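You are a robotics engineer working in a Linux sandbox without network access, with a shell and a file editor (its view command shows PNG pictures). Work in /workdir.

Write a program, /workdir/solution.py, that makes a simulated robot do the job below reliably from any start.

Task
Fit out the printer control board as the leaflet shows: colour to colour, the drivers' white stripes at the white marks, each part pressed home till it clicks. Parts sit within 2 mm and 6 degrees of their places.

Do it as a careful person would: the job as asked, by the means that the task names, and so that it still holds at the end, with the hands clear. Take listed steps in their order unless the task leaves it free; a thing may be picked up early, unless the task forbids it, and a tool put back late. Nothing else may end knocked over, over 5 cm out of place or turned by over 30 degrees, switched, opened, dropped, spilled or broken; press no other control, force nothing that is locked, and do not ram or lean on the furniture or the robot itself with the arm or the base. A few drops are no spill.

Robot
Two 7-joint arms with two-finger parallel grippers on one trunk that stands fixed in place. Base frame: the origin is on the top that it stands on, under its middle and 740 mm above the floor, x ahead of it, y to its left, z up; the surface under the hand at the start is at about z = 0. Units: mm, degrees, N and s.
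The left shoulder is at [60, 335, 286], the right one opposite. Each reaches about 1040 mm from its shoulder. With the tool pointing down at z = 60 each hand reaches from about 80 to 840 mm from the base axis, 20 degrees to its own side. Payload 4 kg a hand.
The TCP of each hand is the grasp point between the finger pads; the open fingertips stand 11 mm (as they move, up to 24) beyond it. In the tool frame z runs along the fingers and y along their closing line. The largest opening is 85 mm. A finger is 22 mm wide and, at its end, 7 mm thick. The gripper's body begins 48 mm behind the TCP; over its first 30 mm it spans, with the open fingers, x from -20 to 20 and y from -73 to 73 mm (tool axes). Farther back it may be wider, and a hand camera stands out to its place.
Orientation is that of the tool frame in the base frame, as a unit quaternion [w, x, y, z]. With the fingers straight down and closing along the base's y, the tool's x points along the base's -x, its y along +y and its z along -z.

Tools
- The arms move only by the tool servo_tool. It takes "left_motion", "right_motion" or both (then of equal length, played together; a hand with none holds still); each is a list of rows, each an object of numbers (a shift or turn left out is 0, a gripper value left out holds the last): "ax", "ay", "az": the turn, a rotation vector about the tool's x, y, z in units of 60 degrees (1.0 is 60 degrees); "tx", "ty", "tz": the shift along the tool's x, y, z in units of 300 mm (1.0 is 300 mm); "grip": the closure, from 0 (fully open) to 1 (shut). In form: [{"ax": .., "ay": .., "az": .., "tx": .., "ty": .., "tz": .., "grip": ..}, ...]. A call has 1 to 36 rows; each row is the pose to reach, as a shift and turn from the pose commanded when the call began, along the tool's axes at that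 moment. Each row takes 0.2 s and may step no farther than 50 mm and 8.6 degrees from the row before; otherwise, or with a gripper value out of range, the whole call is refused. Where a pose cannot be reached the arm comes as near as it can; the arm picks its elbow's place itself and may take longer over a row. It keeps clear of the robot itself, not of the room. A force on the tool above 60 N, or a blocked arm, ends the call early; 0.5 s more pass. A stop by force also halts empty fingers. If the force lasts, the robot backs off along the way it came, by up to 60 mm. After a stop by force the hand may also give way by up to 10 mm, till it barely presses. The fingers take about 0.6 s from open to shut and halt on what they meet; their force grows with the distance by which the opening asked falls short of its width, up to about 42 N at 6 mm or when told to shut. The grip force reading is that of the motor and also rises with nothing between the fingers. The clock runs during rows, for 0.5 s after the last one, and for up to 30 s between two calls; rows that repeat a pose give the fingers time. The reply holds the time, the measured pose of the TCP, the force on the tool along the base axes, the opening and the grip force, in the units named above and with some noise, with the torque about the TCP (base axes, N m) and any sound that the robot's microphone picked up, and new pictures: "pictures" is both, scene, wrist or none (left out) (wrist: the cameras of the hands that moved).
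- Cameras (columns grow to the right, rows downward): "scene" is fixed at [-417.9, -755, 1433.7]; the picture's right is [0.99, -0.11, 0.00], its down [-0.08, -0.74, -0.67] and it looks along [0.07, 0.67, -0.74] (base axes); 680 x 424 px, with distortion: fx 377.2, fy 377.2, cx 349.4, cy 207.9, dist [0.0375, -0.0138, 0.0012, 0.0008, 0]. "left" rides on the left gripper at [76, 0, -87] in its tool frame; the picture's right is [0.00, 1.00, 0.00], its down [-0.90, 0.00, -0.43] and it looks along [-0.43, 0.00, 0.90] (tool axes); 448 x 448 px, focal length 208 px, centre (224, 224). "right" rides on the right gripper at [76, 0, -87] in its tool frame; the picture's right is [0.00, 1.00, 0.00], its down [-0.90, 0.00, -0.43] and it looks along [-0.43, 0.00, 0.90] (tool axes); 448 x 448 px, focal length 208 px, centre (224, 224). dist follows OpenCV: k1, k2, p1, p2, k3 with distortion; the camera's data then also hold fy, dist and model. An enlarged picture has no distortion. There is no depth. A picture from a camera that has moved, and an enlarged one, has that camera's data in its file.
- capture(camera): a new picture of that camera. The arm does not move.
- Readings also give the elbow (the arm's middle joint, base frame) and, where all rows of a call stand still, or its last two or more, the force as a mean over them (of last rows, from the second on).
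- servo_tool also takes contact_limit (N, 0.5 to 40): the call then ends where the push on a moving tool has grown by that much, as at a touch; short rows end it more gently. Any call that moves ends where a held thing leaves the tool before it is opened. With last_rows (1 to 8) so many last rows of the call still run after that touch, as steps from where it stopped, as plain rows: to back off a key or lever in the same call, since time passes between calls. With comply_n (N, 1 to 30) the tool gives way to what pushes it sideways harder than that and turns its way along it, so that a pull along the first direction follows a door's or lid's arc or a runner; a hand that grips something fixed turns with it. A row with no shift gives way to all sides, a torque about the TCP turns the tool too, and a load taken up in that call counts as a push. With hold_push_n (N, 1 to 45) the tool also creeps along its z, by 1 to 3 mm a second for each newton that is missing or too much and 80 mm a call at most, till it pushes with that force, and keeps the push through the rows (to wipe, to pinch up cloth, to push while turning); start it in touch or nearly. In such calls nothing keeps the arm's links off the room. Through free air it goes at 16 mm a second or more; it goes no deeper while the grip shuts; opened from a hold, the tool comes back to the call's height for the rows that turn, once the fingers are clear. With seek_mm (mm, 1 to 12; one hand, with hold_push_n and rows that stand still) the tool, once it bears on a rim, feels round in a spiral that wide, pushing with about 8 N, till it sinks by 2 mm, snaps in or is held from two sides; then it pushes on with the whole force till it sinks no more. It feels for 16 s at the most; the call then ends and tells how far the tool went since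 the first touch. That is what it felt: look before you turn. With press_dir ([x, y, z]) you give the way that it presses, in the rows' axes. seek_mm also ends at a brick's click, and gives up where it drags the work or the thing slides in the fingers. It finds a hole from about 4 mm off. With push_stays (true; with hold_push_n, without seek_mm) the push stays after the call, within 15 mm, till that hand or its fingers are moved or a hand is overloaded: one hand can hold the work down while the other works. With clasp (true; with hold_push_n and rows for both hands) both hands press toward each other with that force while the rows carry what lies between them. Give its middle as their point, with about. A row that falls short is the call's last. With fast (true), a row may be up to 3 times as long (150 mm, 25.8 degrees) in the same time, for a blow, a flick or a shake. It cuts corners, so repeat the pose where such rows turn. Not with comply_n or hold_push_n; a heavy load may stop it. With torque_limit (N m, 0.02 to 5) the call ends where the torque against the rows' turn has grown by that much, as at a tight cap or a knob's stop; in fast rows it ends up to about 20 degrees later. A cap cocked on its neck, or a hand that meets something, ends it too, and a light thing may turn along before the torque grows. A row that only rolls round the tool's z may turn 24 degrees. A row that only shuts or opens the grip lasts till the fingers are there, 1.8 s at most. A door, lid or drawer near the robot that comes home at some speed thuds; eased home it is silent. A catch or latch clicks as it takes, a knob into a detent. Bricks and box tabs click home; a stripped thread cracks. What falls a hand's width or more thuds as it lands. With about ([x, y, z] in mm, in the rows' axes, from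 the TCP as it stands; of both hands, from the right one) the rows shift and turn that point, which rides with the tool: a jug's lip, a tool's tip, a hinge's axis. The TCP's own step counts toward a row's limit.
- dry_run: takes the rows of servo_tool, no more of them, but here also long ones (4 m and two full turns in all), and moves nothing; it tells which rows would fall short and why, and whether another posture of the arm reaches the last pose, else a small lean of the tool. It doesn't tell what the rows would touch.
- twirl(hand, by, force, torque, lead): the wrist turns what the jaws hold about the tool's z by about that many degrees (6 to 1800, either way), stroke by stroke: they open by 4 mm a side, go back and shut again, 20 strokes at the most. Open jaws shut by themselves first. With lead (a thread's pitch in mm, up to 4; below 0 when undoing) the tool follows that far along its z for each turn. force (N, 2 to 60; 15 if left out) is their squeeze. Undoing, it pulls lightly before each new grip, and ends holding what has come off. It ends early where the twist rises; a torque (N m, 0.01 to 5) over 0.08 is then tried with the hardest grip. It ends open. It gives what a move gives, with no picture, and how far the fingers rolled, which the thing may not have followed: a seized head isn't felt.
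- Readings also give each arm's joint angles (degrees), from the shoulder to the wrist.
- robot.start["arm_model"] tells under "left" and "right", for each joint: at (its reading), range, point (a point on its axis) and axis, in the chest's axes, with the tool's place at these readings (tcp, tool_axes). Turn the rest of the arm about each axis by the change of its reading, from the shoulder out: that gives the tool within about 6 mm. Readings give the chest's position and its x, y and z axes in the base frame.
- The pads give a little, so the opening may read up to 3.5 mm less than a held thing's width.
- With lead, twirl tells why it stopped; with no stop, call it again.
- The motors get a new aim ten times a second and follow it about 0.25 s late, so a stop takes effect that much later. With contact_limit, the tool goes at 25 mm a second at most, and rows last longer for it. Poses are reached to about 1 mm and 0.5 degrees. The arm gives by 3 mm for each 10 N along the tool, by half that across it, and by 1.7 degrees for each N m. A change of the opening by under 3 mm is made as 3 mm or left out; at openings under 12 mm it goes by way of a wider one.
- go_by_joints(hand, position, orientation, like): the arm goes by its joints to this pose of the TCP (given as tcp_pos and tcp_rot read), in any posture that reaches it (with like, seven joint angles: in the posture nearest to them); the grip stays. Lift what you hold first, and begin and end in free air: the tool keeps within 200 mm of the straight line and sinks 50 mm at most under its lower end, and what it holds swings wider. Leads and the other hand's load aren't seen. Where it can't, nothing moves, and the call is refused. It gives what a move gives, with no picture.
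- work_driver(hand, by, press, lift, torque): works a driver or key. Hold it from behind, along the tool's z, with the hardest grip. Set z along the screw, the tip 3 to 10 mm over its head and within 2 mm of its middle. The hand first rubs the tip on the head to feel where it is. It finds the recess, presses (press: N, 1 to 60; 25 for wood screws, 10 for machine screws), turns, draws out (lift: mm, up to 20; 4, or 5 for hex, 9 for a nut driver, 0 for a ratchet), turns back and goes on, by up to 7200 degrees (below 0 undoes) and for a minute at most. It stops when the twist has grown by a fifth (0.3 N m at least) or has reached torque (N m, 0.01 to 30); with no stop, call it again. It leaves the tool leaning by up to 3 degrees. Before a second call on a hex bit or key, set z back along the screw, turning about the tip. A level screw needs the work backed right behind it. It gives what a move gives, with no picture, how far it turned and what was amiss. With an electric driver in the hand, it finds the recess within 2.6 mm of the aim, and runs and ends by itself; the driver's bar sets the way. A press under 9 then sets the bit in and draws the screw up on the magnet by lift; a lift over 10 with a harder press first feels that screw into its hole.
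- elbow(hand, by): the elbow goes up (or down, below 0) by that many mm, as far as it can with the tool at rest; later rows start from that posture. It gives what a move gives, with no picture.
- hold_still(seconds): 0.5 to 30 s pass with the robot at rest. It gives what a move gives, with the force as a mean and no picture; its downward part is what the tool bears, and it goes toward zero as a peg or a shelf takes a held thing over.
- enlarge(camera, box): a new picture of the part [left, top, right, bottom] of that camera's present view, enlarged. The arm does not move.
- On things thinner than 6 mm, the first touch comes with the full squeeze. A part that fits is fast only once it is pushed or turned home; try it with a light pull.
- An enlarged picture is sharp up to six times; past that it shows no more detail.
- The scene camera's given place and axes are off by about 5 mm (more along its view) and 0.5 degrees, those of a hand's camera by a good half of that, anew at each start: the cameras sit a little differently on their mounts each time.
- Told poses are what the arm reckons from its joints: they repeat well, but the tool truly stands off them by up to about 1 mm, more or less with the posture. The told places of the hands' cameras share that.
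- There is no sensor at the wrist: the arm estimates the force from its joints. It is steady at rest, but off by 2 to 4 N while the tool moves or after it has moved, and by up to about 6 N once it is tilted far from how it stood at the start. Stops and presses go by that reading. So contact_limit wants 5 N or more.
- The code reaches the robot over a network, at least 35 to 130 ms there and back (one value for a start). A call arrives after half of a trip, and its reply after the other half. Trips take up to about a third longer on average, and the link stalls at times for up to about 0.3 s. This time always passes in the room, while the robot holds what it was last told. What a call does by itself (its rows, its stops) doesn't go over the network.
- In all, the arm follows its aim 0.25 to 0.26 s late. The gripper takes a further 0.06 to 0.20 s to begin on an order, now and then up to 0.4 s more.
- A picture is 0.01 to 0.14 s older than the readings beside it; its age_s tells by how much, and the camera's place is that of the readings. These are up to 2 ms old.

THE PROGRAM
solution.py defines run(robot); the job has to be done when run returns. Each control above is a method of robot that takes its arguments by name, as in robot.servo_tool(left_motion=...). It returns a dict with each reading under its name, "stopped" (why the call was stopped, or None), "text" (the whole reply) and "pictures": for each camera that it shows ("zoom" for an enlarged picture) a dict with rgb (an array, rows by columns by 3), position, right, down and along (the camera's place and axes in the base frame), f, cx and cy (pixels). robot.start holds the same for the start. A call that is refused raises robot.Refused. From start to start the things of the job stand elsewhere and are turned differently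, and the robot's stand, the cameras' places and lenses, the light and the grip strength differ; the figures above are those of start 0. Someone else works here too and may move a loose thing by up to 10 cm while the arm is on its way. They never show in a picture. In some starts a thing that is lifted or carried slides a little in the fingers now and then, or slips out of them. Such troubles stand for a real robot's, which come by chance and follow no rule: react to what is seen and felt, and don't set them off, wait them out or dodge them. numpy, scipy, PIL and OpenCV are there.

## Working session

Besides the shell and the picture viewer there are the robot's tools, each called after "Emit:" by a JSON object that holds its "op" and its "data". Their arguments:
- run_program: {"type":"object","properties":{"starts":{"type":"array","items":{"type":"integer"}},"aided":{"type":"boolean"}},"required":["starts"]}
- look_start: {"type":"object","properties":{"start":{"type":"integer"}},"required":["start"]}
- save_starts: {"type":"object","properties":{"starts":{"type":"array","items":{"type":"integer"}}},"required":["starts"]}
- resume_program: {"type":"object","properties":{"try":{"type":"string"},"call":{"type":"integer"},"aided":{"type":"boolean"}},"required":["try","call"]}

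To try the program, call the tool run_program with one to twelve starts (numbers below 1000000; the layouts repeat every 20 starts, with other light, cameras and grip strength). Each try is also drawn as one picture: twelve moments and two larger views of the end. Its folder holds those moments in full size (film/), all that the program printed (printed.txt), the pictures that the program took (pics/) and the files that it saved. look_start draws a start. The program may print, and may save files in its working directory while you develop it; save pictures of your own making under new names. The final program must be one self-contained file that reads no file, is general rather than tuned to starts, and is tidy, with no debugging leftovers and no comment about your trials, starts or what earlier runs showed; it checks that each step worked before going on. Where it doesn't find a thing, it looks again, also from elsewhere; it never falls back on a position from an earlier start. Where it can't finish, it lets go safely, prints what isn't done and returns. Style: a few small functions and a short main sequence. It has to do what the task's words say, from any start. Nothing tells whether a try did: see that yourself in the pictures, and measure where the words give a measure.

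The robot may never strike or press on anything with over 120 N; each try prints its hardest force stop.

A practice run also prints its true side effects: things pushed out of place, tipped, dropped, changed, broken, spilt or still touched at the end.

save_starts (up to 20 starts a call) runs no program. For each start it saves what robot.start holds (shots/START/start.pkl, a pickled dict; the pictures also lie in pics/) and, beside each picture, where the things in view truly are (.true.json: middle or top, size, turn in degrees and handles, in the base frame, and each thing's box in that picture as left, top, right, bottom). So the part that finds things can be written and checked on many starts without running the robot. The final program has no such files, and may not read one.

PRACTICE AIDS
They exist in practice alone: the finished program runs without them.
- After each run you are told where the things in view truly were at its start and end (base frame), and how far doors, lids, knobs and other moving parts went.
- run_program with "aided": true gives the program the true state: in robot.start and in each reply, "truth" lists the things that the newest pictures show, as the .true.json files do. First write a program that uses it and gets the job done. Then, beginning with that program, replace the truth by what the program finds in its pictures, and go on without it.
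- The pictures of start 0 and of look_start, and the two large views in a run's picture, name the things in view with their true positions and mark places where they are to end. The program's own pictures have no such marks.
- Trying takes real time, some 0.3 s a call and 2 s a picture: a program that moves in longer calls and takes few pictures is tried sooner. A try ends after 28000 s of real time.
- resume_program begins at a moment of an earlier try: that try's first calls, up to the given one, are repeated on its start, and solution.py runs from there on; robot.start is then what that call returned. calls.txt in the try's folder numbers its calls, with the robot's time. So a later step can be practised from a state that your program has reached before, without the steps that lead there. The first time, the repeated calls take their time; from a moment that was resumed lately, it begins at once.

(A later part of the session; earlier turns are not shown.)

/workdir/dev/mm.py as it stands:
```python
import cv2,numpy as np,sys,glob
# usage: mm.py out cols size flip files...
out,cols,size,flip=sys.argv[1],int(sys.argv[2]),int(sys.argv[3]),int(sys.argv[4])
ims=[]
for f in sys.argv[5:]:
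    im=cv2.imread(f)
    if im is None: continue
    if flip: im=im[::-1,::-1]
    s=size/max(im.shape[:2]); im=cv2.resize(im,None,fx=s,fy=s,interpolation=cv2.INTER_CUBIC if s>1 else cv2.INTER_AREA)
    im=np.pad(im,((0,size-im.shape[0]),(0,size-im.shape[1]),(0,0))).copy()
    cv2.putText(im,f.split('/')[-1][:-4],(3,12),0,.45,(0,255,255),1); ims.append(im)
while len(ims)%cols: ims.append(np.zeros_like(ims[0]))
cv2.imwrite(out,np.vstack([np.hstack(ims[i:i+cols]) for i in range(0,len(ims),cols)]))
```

```bash
cd /workdir && ls runs | tail -3 && sed -n '/^== red driver/,/^== blue fuse/p' runs/016_start21/log.txt | cut -c1-200
```

```text
015_start20
015_start21
016_start21
== red driver t 160.8 real 245
 plan right final cost 0.88 axis 1 open+10 touch 1 start [233.  95.  36. -90.   0.   0.] goal [ 327. -129.   46.  -86.    0.    0.] 2s
  locate 003_loc_red_driver [ 0.9 -0.2  0.   0.   0.   0. ] match 0.77 like 0.88 twin 0.59
  tray [ 0.  -0.5  0. ]
  lower 0.1 [-0.4  0.3] 
  picked w 20.5 of 20.3
  held [-0.3 -0.1 -0.2] [ 0.  -0.4 -0.1] match 0.67 w 20.5
  board 004_aim True [ 0.2 -0.2  0.4  0. ] match 0.65
  lower 0.3 [-0.1  0.4] 
  held [0. 0. 0.] [-0.1  0.4  0. ] match 0.38 w 20.5
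  board 005_aim True [ 0.   0.  -0.2  0. ] match 0.60
  push 11 from 1.4 [-0. -1.  6.] to 1.3 [-0. -0. 12.]  w 20.5
  push 27 from 1.3 [-0. -0. 12.] to 1.3 [-2. -1. 28.]  w 20.5
  board  True [-0.1  0.1 -0.2 -0.1] match 0.72
  locate 006_loc_red_driver [-0.1  0.2  0.   0.   0.   0. ] match 0.72 like 0.72 twin 0.48
  lower -2.7 [-0.2  0.4] stop
    HEARD snap t 221.5
  push 53 from 1.3 [-2. -0.  2.] to -0.5 [-2. -3. 29.] clicked w 0.0
  board  True [0.2 0.  0.2 0. ] match 0.74
  locate 007_loc_red_driver [ 0.  -0.1  0.   0.   0.  -0.1] match 0.78 like 0.77 twin 0.53
== green driver t 226.3 real 339
 plan right final cost 0.81 axis 1 open+10 touch 0 start [233.  16.  36. -91.   0.   0.] goal [ 329. -157.   46.  -86.    0.    0.] 3s
  locate 008_loc_green_driver [0.9 0.1 0.  0.  0.  0.5] match 0.71 like 0.88 twin 0.56
  tray [0.2 0.4 0.1]
  lower -0.3 [ 0.2 -0.3] 
  picked w 20.5 of 20.3
  held [ 0.2 -0.1  0.1] [-0.2  0.8  0.2] match 0.61 w 20.5
  board 009_aim True [-0.2  0.   0.3  0. ] match 0.64
  lower -0.2 [0.3 0.7] 
  held [-0.1  0.  -0.2] [ 0.1 -1.4 -0.2] match 0.50 w 20.5
  board 010_aim True [ 0.2  0.  -0.2  0. ] match 0.67
  push 11 from 2.2 [-1. -1. -0.] to 2.1 [-1. -2. 13.]  w 20.5
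  push 27 from 2.1 [-1. -2. 13.] to 2.0 [-2. -2. 29.]  w 20.5
  board  True [-0.1 -0.1  0.   0. ] match 0.72
  locate 011_loc_green_driver [-0.5  0.1  0.   0.   0.   0.1] match 0.73 like 0.75 twin 0.51
  lower -3.6 [-0.1 -0. ] stop
    HEARD snap t 279.9
  push 53 from 1.4 [2. 0. 1.] to -0.3 [-2. -3. 25.] clicked w 0.0
  board  True [0.2 0.1 0.  0. ] match 0.70
  locate 012_loc_green_driver [ 0.  -0.1  0.   0.   0.   0.4] match 0.77 like 0.78 twin 0.53
== blue driver t 284.5 real 430
 plan right final cost 0.87 axis 1 open+10 touch 0 start [283.  95.  36. -90.   0.   0.] goal [ 331. -185.   46.  -86.    0.    0.] 4s
  locate 013_loc_blue_driver [ 0.3  0.1  0.   0.   0.  -0.1] match 0.75 like 0.89 twin 0.57
  lower 0.3 [0.4 0.1] 
  picked w 20.5 of 20.3
  held [-0.4 -0.1 -0.2] [0.  0.4 0. ] match 0.52 w 20.5
  board 014_aim True [-0.1  0.  -0.1  0.1] match 0.63
  lower -0.0 [-1. -0.] 
  held [-0.1  0.  -0.1] [ 0.1 -1.1  0. ] match 0.42 w 20.5
  board 015_aim True [ 0.  -0.3  0.5  0. ] match 0.65
  push 11 from 2.0 [-3.  0. -0.] to 1.9 [-2.  0. 13.]  w 20.5
  push 27 from 1.9 [-2.  0. 13.] to 1.9 [-2. -1. 29.]  w 20.5
  board  True [-0.3  0.2 -0.2  0. ] match 0.71
  locate 016_loc_blue_driver [ 0.1  0.2  0.   0.   0.  -0.1] match 0.74 like 0.81 twin 0.55
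  lower -3.2 [0.3 0. ] stop
    HEARD snap t 338.8
  push 53 from 1.4 [2. 0. 3.] to -0.3 [-3. -1. 24.] clicked w 0.0
  board  True [ 0.2 -0.1  0.   0. ] match 0.71
  locate 017_loc_blue_driver [ 0.1 -0.1  0.   0.   0.   0. ] match 0.83 like 0.81 twin 0.56
== yellow driver t 343.4 real 524
 plan right final cost 0.86 axis 1 open+10 touch 0 start [283.  15.  36. -92.   0.   0.] goal [ 333. -213.   46.  -86.    0.    0.] 3s
  locate 018_loc_yellow_driver [0.9 0.1 0.  0.  0.  1.4] match 0.81 like 0.93 twin 0.71
  tray [-0.1  0.   0. ]
  lower -0.2 [-0.4 -0.2] 
  picked w 20.5 of 20.3
  held [ 0.  -0.1  0.1] [-0.2  0.4  0.1] match 0.62 w 20.5
  board 019_aim True [ 0.1  0.2 -0.2  0. ] match 0.67
  lower 0.1 [-0.3  0.1] 
  held [-0.1  0.  -0.1] [-0.1 -0.8  0.1] match 0.46 w 20.5
  board 020_aim True [-0.1 -0.1  0.1  0. ] match 0.61
  push 11 from 1.8 [0. 2. 1.] to 1.7 [ 0. -1. 12.]  w 20.5
  push 27 from 1.7 [ 0. -1. 12.] to 1.7 [-1. -1. 29.]  w 20.5
  board  True [0.  0.2 0.  0. ] match 0.74
  locate 021_loc_yellow_driver [-0.4  0.   0.   0.   0.   0. ] match 0.72 like 0.77 twin 0.57
  lower -3.4 [-0.1  0.4] stop
    HEARD snap t 396.1
  push 53 from 1.3 [-0. -1. -1.] to -0.6 [-3. -1. 22.] clicked w 0.0
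  board  True [-0.2 -0.2 -0.1  0. ] match 0.73
  locate 022_loc_yellow_driver [ 0.  -0.1  0.   0.   0.   0. ] match 0.81 like 0.79 twin 0.60
== red heatsink t 400.7 real 619
 plan right final cost 0.26 axis 1 open+10 touch 0 start [ 375.  126.   35. -108.    0.    0.] goal [ 325. -129.   54.  -86.    0.    0.] 2s
  locate 023_loc_red_heatsink [ 0.4 -0.1  0.   0.   0.   0.4] match 0.73 like 0.77 
  tray [0.3 0.  0. ]
  lower 0.5 [ 0.1 -0.1] 
  picked w 12.9 of 13.0
  held [-0.2  0.  -0.2] [0.  0.4 0.1] match 0.45 w 12.9
  board 024_aim True [ 0.3 -0.1 -0.2  0.1] match 0.65
  lower 0.7 [0.4 0.2] 
  held [-0.1 -0.1  0. ] [ 0.  -0.2  0.1] match 0.27 w 12.9
  board 025_aim True [0.  0.2 0.3 0. ] match 0.53
  push 11 from 1.6 [-4. -0.  6.] to 1.5 [-3. -0. 13.]  w 12.9
  push 27 from 1.5 [-3. -0. 13.] to -1.2 [-0. -2. 27.]  w 12.9
  board  True [-0.2  0.  -0.2  0. ] match 0.75
  locate 026_loc_red_heatsink [ 0.7  0.7  0.   0.   0.  -0.2] match 0.48 like 0.47 
  lower -1.8 [0.2 0.3] stop
    HEARD snap t 455.6
  push 53 from 1.3 [ 1. -2.  1.] to -0.4 [-1. -3. 34.] clicked w 0.0
  board  True [0.2 0.  0.  0. ] match 0.74
  locate 027_loc_red_heatsink [0.2 1.  0.  0.  0.  0.6] match 0.53 like 0.49 
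== green heatsink t 460.3 real 708
 plan right final cost 0.27 axis 1 open+10 touch 0 start [320.  62.  35. 116.   0.   0.] goal [ 327. -157.   54.  -86.    0.    0.] 5s
  locate 028_loc_green_heatsink [-0.4 -0.4  0.   0.   0.   0.4] match 0.69 like 0.84 
  lower 0.3 [-0.2  0.4] 
  picked w 12.9 of 13.0
  held [0.1 0.  0.1] [0.  0.5 0.1] match 0.46 w 12.9
  board 029_aim True [-0.1 -0.2  0.1  0. ] match 0.63
  lower -0.2 [-0.   0.5] 
  held [-0.1  0.   0. ] [-0.1  0.   0.1] match 0.19 w 12.9
  board 030_aim True [ 0.2  0.1 -0.1  0. ] match 0.50
  push 11 from 1.6 [-1.  1.  1.] to 1.5 [-1. -0. 12.]  w 12.9
  push 27 from 1.5 [-1. -0. 12.] to -0.5 [-1.  0. 27.]  w 12.9
  board  True [-0.3 -0.1  0.   0. ] match 0.67
  locate 031_loc_green_heatsink [0.6 0.8 0.  0.  0.  0.4] match 0.41 like 0.45 
  lower -1.6 [0.  0.7] stop
    HEARD snap t 521.2
  push 53 from 1.5 [-1.  0.  3.] to -0.4 [-0. -1. 36.] clicked w 0.0
  board  True [0.1 0.  0.  0. ] match 0.65
  locate 032_loc_green_heatsink [ 0.1  1.   0.   0.   0.  -0.1] match 0.43 like 0.46 
== blue heatsink t 526.0 real 806
 plan right final cost 0.26 axis 1 open+10 touch 0 start [395.  55.  35. 106.   0.   0.] goal [ 329. -185.   54.  -86.    0.    0.] 3s
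  locate 033_loc_blue_heatsink [-0.1 -0.4  0.   0.   0.   0.6] match 0.69 like 0.83 
  tray [ 0.  -0.4  0. ]
  lower 0.7 [0.3 0.1] 
  picked w 12.9 of 13.0
  held [0.2 0.  0.1] [0.  0.4 0.1] match 0.34 w 12.9
  board 034_aim True [-0.2  0.2  0.   0. ] match 0.67
  lower -0.2 [0.3 0.2] 
  held [-0.1  0.   0. ] [-0.1  0.2  0.1] match 0.26 w 12.9
  board 035_aim True [ 0.1 -0.2  0.3  0. ] match 0.60
  push 11 from 1.5 [-3.  1.  1.] to 1.3 [-2. -0. 13.]  w 12.9
    HEARD snap t 563.8
  push 27 from 1.3 [-2. -0. 13.] to 0.0 [-2. -0. 15.] clicked w 12.9
  board  True [-0.1 -0.1 -0.2  0. ] match 0.66
  locate 036_loc_blue_heatsink [0.1 1.1 0.  0.  0.  0.2] match 0.49 like 0.47 
== yellow heatsink t 569.5 real 868
 plan right final cost 0.26 axis 1 open+10 touch 0 start [353.  76.  35.  97.   0.   0.] goal [ 331. -213.   54.  -85.    0.    0.] 3s
  locate 037_loc_yellow_heatsink [-0.2 -0.2  0.   0.   0.   0.4] match 0.71 like 0.84 
  lower 0.6 [-0.3  0.8] 
  picked w 12.9 of 13.0
  held [-0.3  0.  -0.2] [-0.1 -0.1  0.2] match 0.38 w 12.9
  board 038_aim True [ 0.   0.2 -0.1 -0.1] match 0.68
  lower -0.0 [0.5 0.1] 
  held [-0.1  0.1 -0.1] [ 0.   0.  -0.2] match 0.26 w 12.9
  board 039_aim True [0.3 0.  0.1 0. ] match 0.54
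  push 11 from 1.8 [-1.  0.  1.] to 1.6 [-2. -1. 14.]  w 12.9
    HEARD snap t 609.6
  push 27 from 1.6 [-2. -1. 14.] to 0.3 [-3. -3. 22.] clicked w 12.9
  board  True [-0.3 -0.1 -0.1  0. ] match 0.72
  locate 040_loc_yellow_heatsink [ 0.1  1.   0.   0.   0.  -0.1] match 0.58 like 0.51 
== red fuse t 616.3 real 934
 plan right final cost 5.13 axis 1 open+10 touch 1 start [ 214. -392.   34. -176.    0.  -40.] goal [ 271. -156.   40.   94.    0.   50.] 3s
  locate 041_loc_red_fuse [ 0.   0.2 -0.4  0.1  0.   0. ] match 0.59 like 0.62 
  tray [ 0.  -0.6  0.1]
  lower -0.3 [0.4 0.4] stop
  picked w 18.8 of 19.0
  swing right [ 40. 330. 260.  29.] False [-146.  -57. -110.  122.  -26.   72.   62.]
  held [-0.8 -0.1  5.9] [-0.1 20.6  0. ] match 0.71 w 18.8
  board 042_aim True [-0.5  0.9  0.4  0.1] match 0.77
  held [0.  0.1 0. ] [0.  0.1 0. ] match 0.61 w 18.8
  board 043_aim True [-0.1 -0.3 -0.1 -0.1] match 0.74
  lower 0.5 [-0.  -0.2] 
  held [-0.2 -0.2  2.2] [0.  6.3 0. ] match 0.73 w 18.8
  board 044_aim True [0.1 0.  0.  0. ] match 0.77
  push 11 from -0.7 [ 0. -1.  2.] to -6.5 [-0. -1. 14.]  w 18.8
  push 27 from -6.4 [-0. -1. 14.] to -6.5 [-0. -0. 28.]  w 18.8
  board  True [ 0.  -0.2 -0.1  0.1] match 0.67
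  locate 045_loc_red_fuse [ 1.1  0.5  0.   0.   0.  -0.1] match 0.27 like 0.17 
SETBACK the red fuse is not in its place t 676.0
      try red fuse [ 273. -193.   22.] 0.62
identify resting_turns [ 273. -179.   12.] [2, 2] 1s
    found red fuse [ 273.8 -196.9   22.2] up [-0.99  0.06 -0.09] yaw -121
identify any_turns [ 273. -179.   12.] [2, 2] 0s
 plan right final cost 3.45 axis 1 open+10 touch 1 start [ 274. -180.   41.  -86.   -4.  -50.] goal [ 271. -159.   42.   95.    0.   45.] 3s
  locate 047_loc_red_fuse [ 0.1  0.2 -0.9 -0.5  0.   0. ] match 0.47 like 0.66 
  lower -0.9 [-0.1  0.2] 
  picked w 19.1 of 19.0
  held [2.6 0.1 5. ] [-0.2  7.   0.2] match 0.47 w 19.1
  board 048_aim True [-0.3  0.4  0.1  0. ] match 0.74
  lower -0.3 [ 0.  -0.1] 
  held [0. 0. 0.] [-0.1  0.   0.1] match 0.26 w 19.1
  board 049_aim True [ 0.3 -0.2  0.2  0. ] match 0.74
  push 11 from -0.8 [-1. -1. -1.] to -4.3 [-1.  1. 12.]  w 19.1
  push 27 from -4.4 [-1.  1. 12.] to -4.5 [-0.  0.  1.]  w 19.1
  swing right [ 36. 330. 260.  59.] True [ -80.  -59. -112.  111.  -23.   65. -107.]
  board  True [ 0.3 -0.4 -0.4 -0.1] match 0.71
  locate 050_loc_red_fuse [-1.2  0.4  0.   0.   0.  -0.1] match 0.46 like 0.56 
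  lower -4.8 [ 0.2 -0.1] 
  push 53 from -1.5 [ 0.  1. -1.] to -9.4 [0. 0. 0.]  w 0.0
  board  True [ 0.1  0.  -0.2  0. ] match 0.76
  locate 051_loc_red_fuse [-1.2  0.5  0.   0.   0.  -0.1] match 0.41 like 0.57 
  lower -5.1 [-0.1 -0.4] 
  push 53 from -2.0 [-1. -2. -2.] to -9.1 [-1. -1.  0.]  w 0.0
 plan right final cost 0.56 axis 0 open+10 touch 0 start [ 274. -179.   51. -175.    0.   -5.] goal [ 274. -179.   51. -175.    0.   -5.] 3s
  locate 052_loc_red_fuse [ 1.   0.8  0.   0.   0.  -0.7] match 0.45 like 0.26 
SETBACK the red fuse is not where it was t 780.9
      try red fuse [ 272. -167.   22.] 0.59
identify resting_turns [ 272. -179.   12.] [2, 2] 1s
      try red fuse [ 272. -167.   22.] 0.75
identify any_turns [ 272. -179.   12.] [2, 2] 4s
    found red fuse [ 270.9 -166.2   19.1] up [-0.91  0.03  0.4 ] yaw -83
 plan left  final cost 2.77 axis 1 open+10 touch 1 start [ 271. -172.   44.   94.   -2.  -21.] goal [ 271. -159.   41.   95.    0.   45.] 2s
  swing right [-75. 250. 450. 180.] True [ -12.   28. -103.  136.   51.   69.   44.]
  swing left [-67. 480. 260. 162.] True [  1.  -8.   1.  87.   0. 100.   1.]
  locate 054_loc_red_fuse [ 0.1 -0.3  0.2 -0.9  0.   0.4] match 0.74 like 0.77 
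  lower -2.1 [0.4 0.3] 
  picked w 19.1 of 19.0
  held [ 0.2 -0.2  5.3] [-0.1 11.9  0. ] match 0.55 w 19.1
  board 055_aim True [-0.1  0.3  0.  -0.1] match 0.89
  lower -0.5 [-0.4 -0.5] 
  held [-2.7  1.9  4.3] [-0.2 -0.6  0.3] match 0.57 w 19.1
  board 056_aim True [ 0.3 -0.3  0.   0. ] match 0.83
  push 11 from -0.7 [-1.  0. -0.] to -8.4 [-2.  2. 11.]  w 19.1
  push 27 from -7.8 [-2.  2. 11.] to -8.4 [-0.  2. 28.]  w 18.8
  board  True [-0.3  0.3  0.1  0. ] match 0.84
  locate 057_loc_red_fuse [ 1.2  0.5  0.   0.   0.  -0.2] match 0.30 like 0.17 
SETBACK the red fuse is not in its place t 855.7
  swing left [ -1. 250. 450. 180.] True [69. 45.  3. 81. -3. 54. 21.]
  swing right [ 39. 330. 260. 196.] True [-76.  -7.  -0.  87.  -0. 100.   1.]
      try red fuse [ 275. -165.   22.] 0.59
identify resting_turns [ 273. -179.   12.] [2, 2] 1s
      try red fuse [ 275. -165.   22.] 0.67
identify any_turns [ 273. -179.   12.] [2, 2] 8s
    found red fuse [ 273.5 -166.9   18.6] up [0.91 0.02 0.41] yaw -87
 plan right final cost 2.26 axis 1 open+10 touch 1 start [ 272. -158.   42.  -85.    1.  -31.] goal [ 271. -162.   44.   94.    0.   35.] 6s
  locate 059_loc_red_fuse [ 0.1 -0.3 -0.2 -0.2  0.  -0.1] match 0.59 like 0.64 
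  lower -0.9 [-0.1  0.2] 
  picked w 18.8 of 19.0
  held [-3.3 -0.2  4.8] [ 0.1 -0.6 -0.2] match 0.90 w 18.8
  board 060_aim True [0.2 0.1 0.  0.1] match 0.71
  lower 0.3 [0.3 0.1] 
  held [0. 0. 0.] [ 0.  -0.2  0. ] match 0.87 w 18.8
  board 061_aim True [ 0.2 -0.1  0.3  0. ] match 0.79
  push 11 from 0.7 [ 0. -2.  4.] to -1.1 [ 1. -1. 12.]  w 18.8
    HEARD snap t 924.9
  push 27 from -1.1 [ 1. -1. 12.] to -4.6 [ 1. -2. 15.] clicked w 18.8
  board  True [-0.4 -0.2 -0.4  0. ] match 0.71
  locate 062_loc_red_fuse [-0.2  0.5  0.   0.   0.   0.1] match 0.66 like 0.82 
== blue fuse t 931.9 real 1386
```

```bash
cd /workdir && sed -n '/^== blue fuse/,$p' runs/016_start21/log.txt | cut -c1-220 | head -150
```

```text
== blue fuse t 931.9 real 1386
 plan right final cost 1.00 axis 1 open+10 touch 0 start [ 238. -462.   40.  -92.    0.   20.] goal [ 274. -198.   49.   95.    0.   20.] 0s
  locate 063_loc_blue_fuse [1.3 0.6 0.  0.  0.  2.2] match 0.59 like 0.61 
  tray [ 0.  -0.1  0.1]
  lower 0.4 [0.  0.3] 
  picked w 18.8 of 19.0
  swing right [ 32. 330. 260.  45.] False [-102.   71.  -96.  130.   54.   74.   66.]
  held [-7.2 -0.2  2.3] [ -0.3 -15.6   0.3] match 0.73 w 18.8
  board 064_aim True [ 0.  -0.1  0.1  0. ] match 0.68
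  lower 0.4 [ 0.2 -0.3] 
  held [-3.9  0.3  3.8] [ 0.1 -4.5 -0.1] match 0.81 w 18.8
  board 065_aim True [-0.9  0.3 -0.1 -0.2] match 0.43
  push 11 from -1.4 [ 3.  1. -1.] to -9.1 [-1. -3. 14.]  w 18.8
  push 27 from -9.0 [-1. -3. 14.] to -9.2 [-1. -2. 28.]  w 18.8
  swing right [ 31. 330. 260.  63.] True [ 17.  69. -75. 116.  56. 103. 149.]
  board  True [ 1.  -0.4 -0.1  0.1] match 0.78
  locate 066_loc_blue_fuse [ 1.2  0.5  0.   0.   0.  -0.1] match 0.28 like 0.31 
SETBACK the blue fuse is not in its place t 1003.0
      try blue fuse [ 281. -193.   22.] 0.78
      try orange terminal block [ 247. -339.   22.] 0.66
      try orange terminal block [ 247. -359.    6.] 0.61
      try orange terminal block [ 247. -319.   38.] 0.56
identify resting_turns [ 275. -205.   12.] [3, 3] 3s
    found blue fuse [ 278.7 -191.8   19.1] up [-0.99  0.02 -0.15] yaw 87
    found orange terminal block [ 249.1 -341.3   15.6] up [-1.  0.  0.] yaw -130
identify any_turns [ 275. -205.   12.] [3, 3] 0s
SETBACK there is no way to take the blue fuse t 1017.5
SETBACK there is no way to take the blue fuse t 1017.5
SETBACK there is no way to take the blue fuse t 1017.5
SETBACK there is no way to take the blue fuse t 1017.5
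SETBACK there is no way to take the blue fuse t 1017.5
SETBACK there is no way to take the blue fuse t 1017.5
SETBACK there is no way to take the blue fuse t 1017.5
SETBACK there is no way to take the blue fuse t 1017.5
SETBACK there is no way to take the blue fuse t 1017.5
SETBACK there is no way to take the blue fuse t 1017.5
SETBACK there is no way to take the blue fuse t 1017.5
SETBACK there is no way to take the blue fuse t 1017.5
SETBACK there is no way to take the blue fuse t 1017.5
SETBACK there is no way to take the blue fuse t 1017.5
SETBACK there is no way to take the blue fuse t 1017.5
SETBACK there is no way to take the blue fuse t 1017.5
SETBACK there is no way to take the blue fuse t 1017.5
SETBACK there is no way to take the blue fuse t 1017.5
SETBACK the blue fuse could not be fitted t 1017.5
  swing right [-75. 250. 450. 180.] True [  1.  27. -48. 109.  19.  74. -13.]
elbow left [   3.  -21.  482.    1.   -8.  -36.   33.  -23.  -24. -107.] [322. 337. 703.  83.  62.  38. 127.  34. 100. 135.]
elbow right [ -54. -731.  384. -150.  -68. -158.   79.  -42.   14. -140.] [458.  54. 706.  99.  77.  56. 140.  65. 114. 158.]
END t 1052.5 real 1717
```

```bash
cd /workdir/runs/016_start21 && python3 ../../dev/mm.py ../../dev/m.png 4 448 0 041*.jpg 042*.jpg 043*.jpg 044*.jpg 045*.jpg 048*.jpg 049*.jpg 055*.jpg 056*.jpg 060*.jpg 064*.jpg 065*.jpg; awk '$2>614 && $2<665' calls.txt | cut -c1-150; cat printed.txt
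```

```text
507 614.4 s servo_tool
508 614.5 s dry_run
509 614.5 s dry_run
510 616.3 s servo_tool
511 616.4 s enlarge
512 620.5 s dry_run
513 620.6 s dry_run
514 620.7 s dry_run
515 620.8 s dry_run
516 624.3 s servo_tool
517 625.0 s servo_tool
518 625.1 s enlarge
519 625.9 s dry_run
520 626.0 s dry_run
521 626.1 s dry_run
522 626.3 s dry_run
523 626.4 s dry_run
524 630.9 s servo_tool
525 631.9 s servo_tool
526 632.7 s servo_tool
527 635.0 s servo_tool
528 637.0 s servo_tool
529 637.8 s servo_tool
530 638.8 s servo_tool
531 639.8 s servo_tool
532 641.0 s servo_tool
533 642.3 s servo_tool
534 642.5 s dry_run
535 649.1 s servo_tool
536 649.9 s servo_tool
537 649.9 s enlarge
538 650.8 s dry_run
539 652.5 s servo_tool
540 652.6 s enlarge
541 655.4 s servo_tool
542 657.1 s servo_tool
543 657.2 s enlarge
544 658.9 s servo_tool
545 661.0 s servo_tool
546 661.9 s servo_tool
547 662.9 s servo_tool
548 663.9 s servo_tool
549 664.8 s servo_tool
Stopped: the blue fuse could not be fitted. Not fitted: blue fuse, green terminal block, orange terminal block, purple radio module, teal fan bridge
setbacks 23 refused 0 snaps 9 END t 1052.5 real 1717
```

View /workdir/dev/m.png

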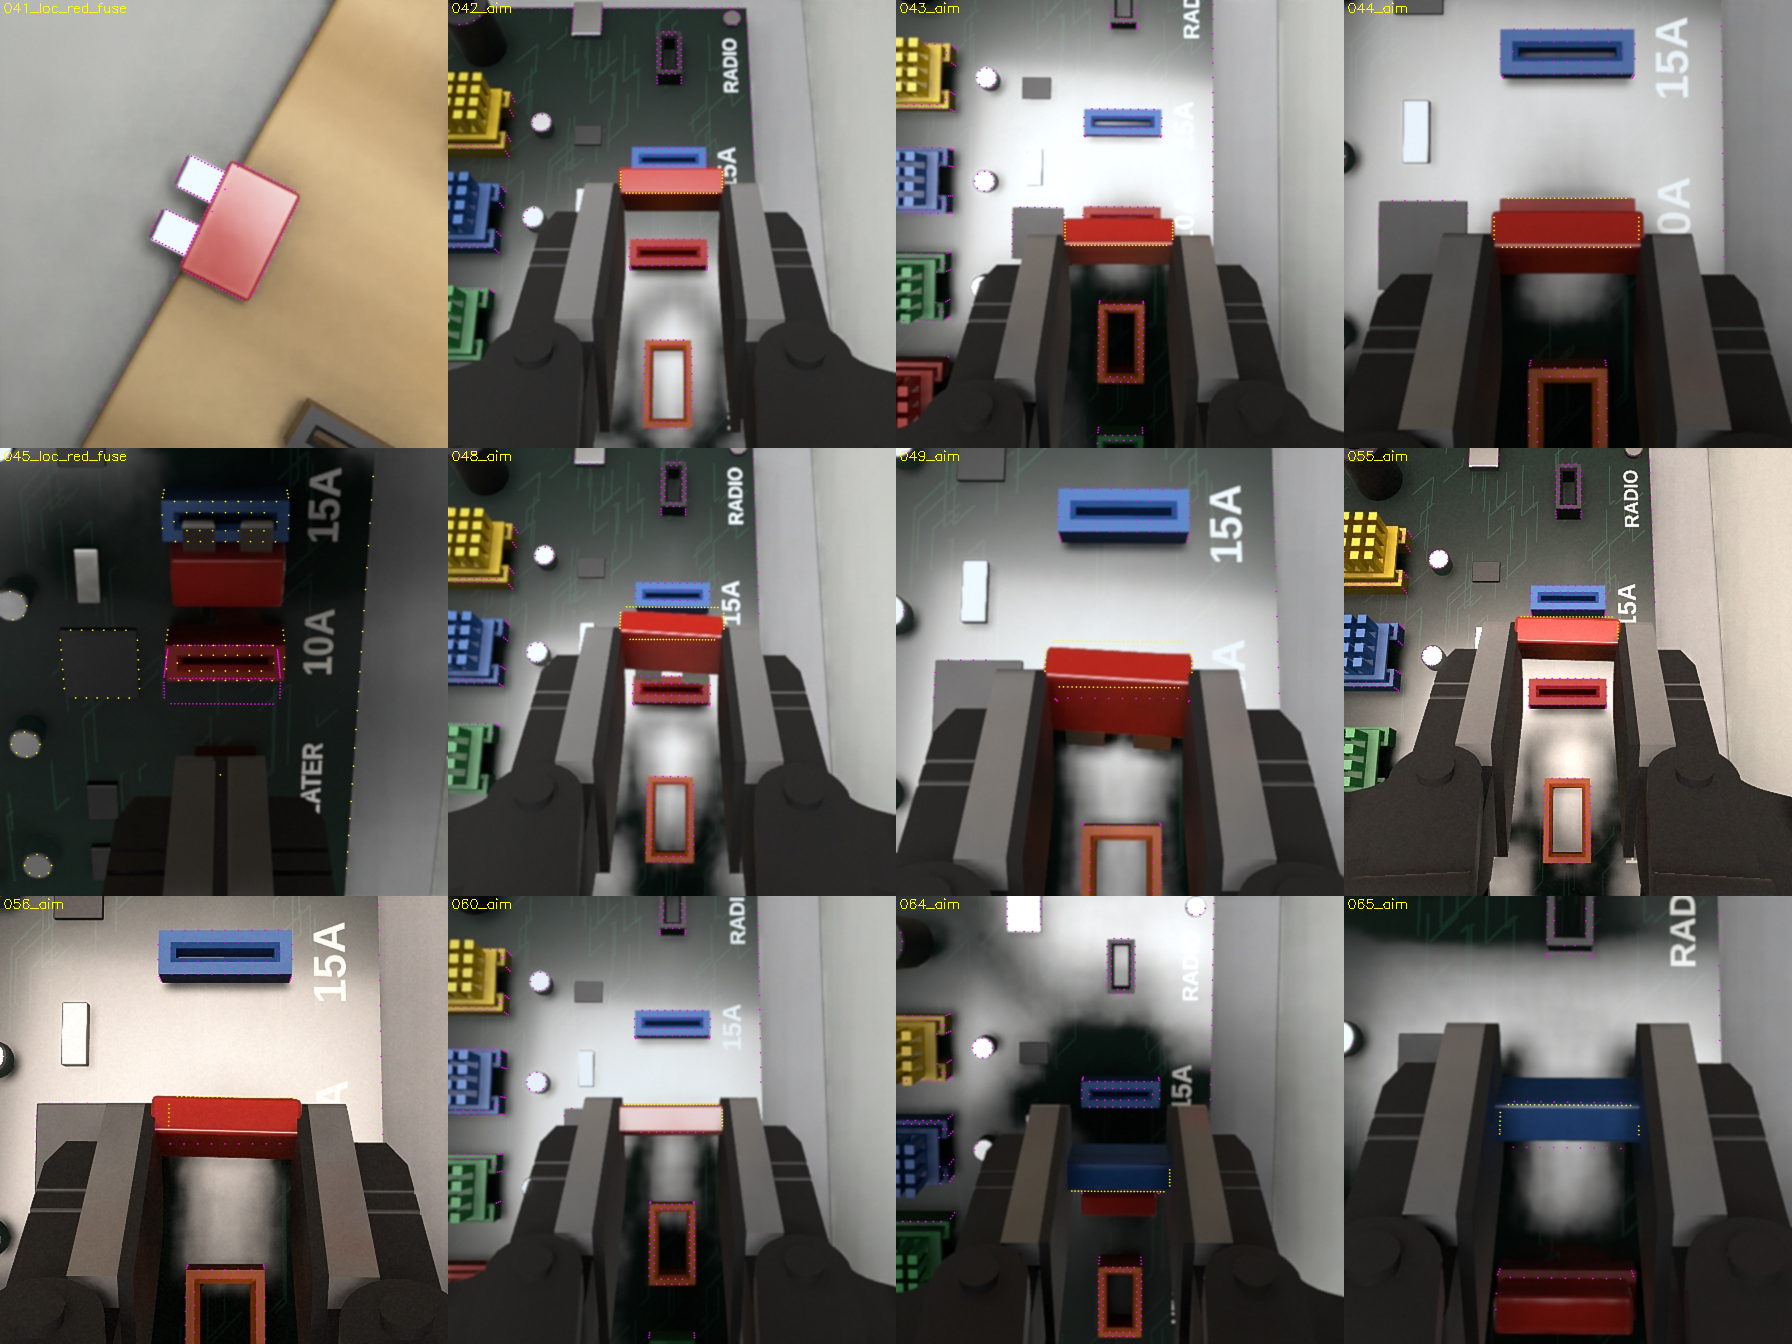

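```bash
cd /workdir/runs/016_start21 && ls film pics | head -30; grep -v "servo_tool\|dry_run\|enlarge" calls.txt; head -5 calls.txt; grep -n "PLAY\|swing\|HEARD" log.txt | cut -c1-260
```

```text
film:
00_0s.png
01_48s.png
02_73s.png
03_112s.png
04_193s.png
05_244s.png
06_340s.png
07_422s.png
08_581s.png
09_806s.png
10_894s.png
11_1053s.png

pics:
000_left.json
000_left.png
000_right.json
000_right.png
000_scene.json
000_scene.png
007_zoom.json
007_zoom.png
008_left.json
008_left.png
014_zoom.json
014_zoom.png
015_left.json
015_left.png
020_zoom.json
2 9.2 s go_by_joints
7 14.0 s capture
13 22.6 s capture
18 27.8 s capture
23 31.2 s capture
36 53.0 s go_by_joints
39 58.9 s go_by_joints
43 62.4 s capture
49 69.4 s capture
54 73.7 s capture
60 80.7 s capture
72 100.4 s go_by_joints
75 104.0 s go_by_joints
78 106.5 s capture
90 111.8 s capture
100 147.2 s go_by_joints
103 152.3 s go_by_joints
107 155.9 s capture
117 160.8 s capture
567 686.0 s capture
572 689.9 s capture
611 744.6 s go_by_joints
649 784.9 s capture
655 792.4 s capture
658 805.8 s go_by_joints
663 810.5 s go_by_joints
706 861.6 s go_by_joints
709 867.7 s go_by_joints
712 869.6 s capture
717 874.1 s capture
796 1000.3 s go_by_joints
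804 1012.4 s capture
811 1017.6 s capture
815 1052.5 s go_by_joints
1 1.4 s servo_tool
2 9.2 s go_by_joints
3 9.3 s dry_run
4 9.3 s dry_run
5 11.9 s servo_tool
1:  swing right [-75. 250. 450. 180.] True [ -15.   11.   25.   93.   -4.   78. -139.]
9:  swing left [ -1. 250. 450. 180.] True [61. 46. -1. 77.  1. 56. 24.]
10:  swing right [ 35. 330. 260. 235.] True [-74.  -8.   1.  87.   0. 100.   1.]
18:  swing right [-75. 250. 450. 180.] True [  6.  26. -31. 128.  25.  32.  38.]
19:  swing left [-47. 400. 260. 194.] True [  1.  -8.   1.  87.   0. 100.   1.]
52:  swing left [ -1. 250. 450. 180.] True [ 48.  21. -27. 112.  34.  59.  55.]
53:  swing right [ -6. 330. 260. 253.] True [-74.  -8.   1.  87.   0. 100.   1.]
86:    HEARD snap t 221.5
106:    HEARD snap t 279.9
125:    HEARD snap t 338.8
145:    HEARD snap t 396.1
165:    HEARD snap t 455.6
184:    HEARD snap t 521.2
200:    HEARD snap t 563.8
215:    HEARD snap t 609.6
225:  swing right [ 40. 330. 260.  29.] False [-146.  -57. -110.  122.  -26.   72.   62.]
253:  swing right [ 36. 330. 260.  59.] True [ -80.  -59. -112.  111.  -23.   65. -107.]
271:  swing right [-75. 250. 450. 180.] True [ -12.   28. -103.  136.   51.   69.   44.]
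272:  swing left [-67. 480. 260. 162.] True [  1.  -8.   1.  87.   0. 100.   1.]
286:  swing left [ -1. 250. 450. 180.] True [69. 45.  3. 81. -3. 54. 21.]
287:  swing right [ 39. 330. 260. 196.] True [-76.  -7.  -0.  87.  -0. 100.   1.]
303:    HEARD snap t 924.9
313:  swing right [ 32. 330. 260.  45.] False [-102.   71.  -96.  130.   54.   74.   66.]
321:  swing right [ 31. 330. 260.  63.] True [ 17.  69. -75. 116.  56. 103. 149.]
352:  swing right [-75. 250. 450. 180.] True [  1.  27. -48. 109.  19.  74. -13.]
```

View /workdir/runs/016_start21/film.png

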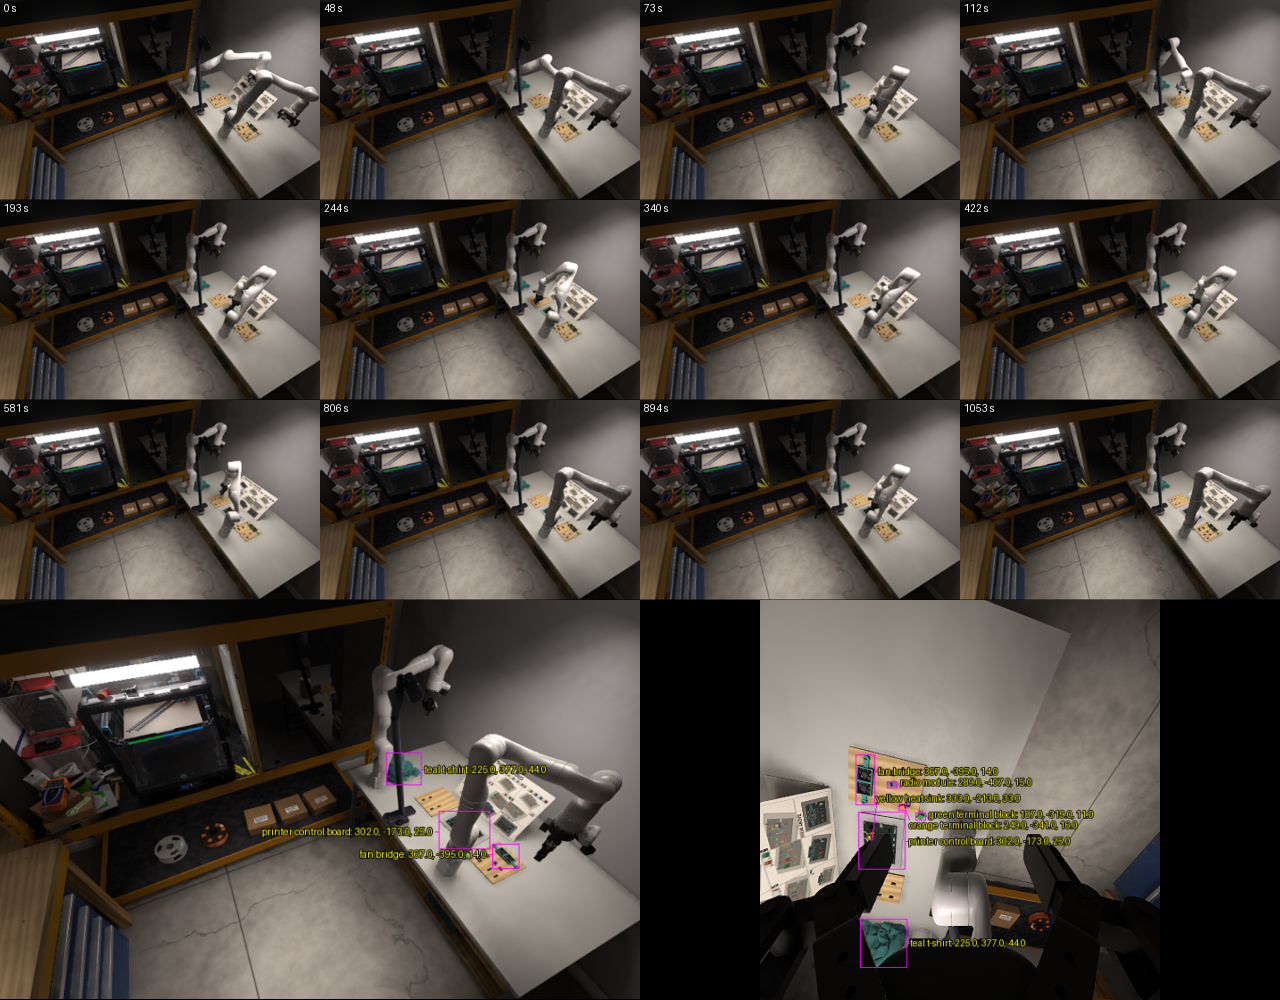

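```bash
cd /workdir/runs/016_start21 && ls pics | grep png | tail -22 | tr '\n' ' '; sed -n '755,800p' calls.txt | awk '{printf "%s:%s:%s ", $1,$2,substr($4,1,3)}'; python3 ../../dev/mm.py ../../dev/m.png 3 600 0 $(ls pics/*_right.png | tail -4) 063*.jpg film/10*.png
```

```text
715_zoom.png 725_zoom.png 728_zoom.png 754_zoom.png 762_right.png 763_zoom.png 767_right.png 768_zoom.png 776_zoom.png 787_zoom.png 790_zoom.png 805_zoom.png 812_zoom.png 827_zoom.png 830_zoom.png 853_zoom.png 858_right.png 859_zoom.png 860_zoom.png 865_right.png 866_zoom.png 867_zoom.png 755:933.1:dry 756:933.1:dry 757:933.2:dry 758:933.3:dry 759:938.9:ser 760:939.7:ser 761:939.7:enl 762:940.4:dry 763:945.7:ser 764:947.3:ser 765:949.4:ser 766:951.2:ser 767:952.2:ser 768:953.1:ser 769:954.3:ser 770:955.6:ser 771:955.8:dry 772:960.4:ser 773:962.2:ser 774:962.2:enl 775:964.8:ser 776:966.6:ser 777:966.7:enl 778:968.4:ser 779:970.3:ser 780:971.3:ser 781:972.3:ser 782:973.2:ser 783:974.2:ser 784:975.1:ser 785:976.1:ser 786:977.1:ser 787:978.0:ser 788:979.0:ser 789:980.0:ser 790:980.9:ser 791:982.4:ser 792:983.4:ser 793:984.4:ser 794:984.4:dry 795:985.8:ser 796:1000.3:go_ 797:1000.4:dry 798:1003.0:ser 799:1003.0:enl 800:1003.9:dry 
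```

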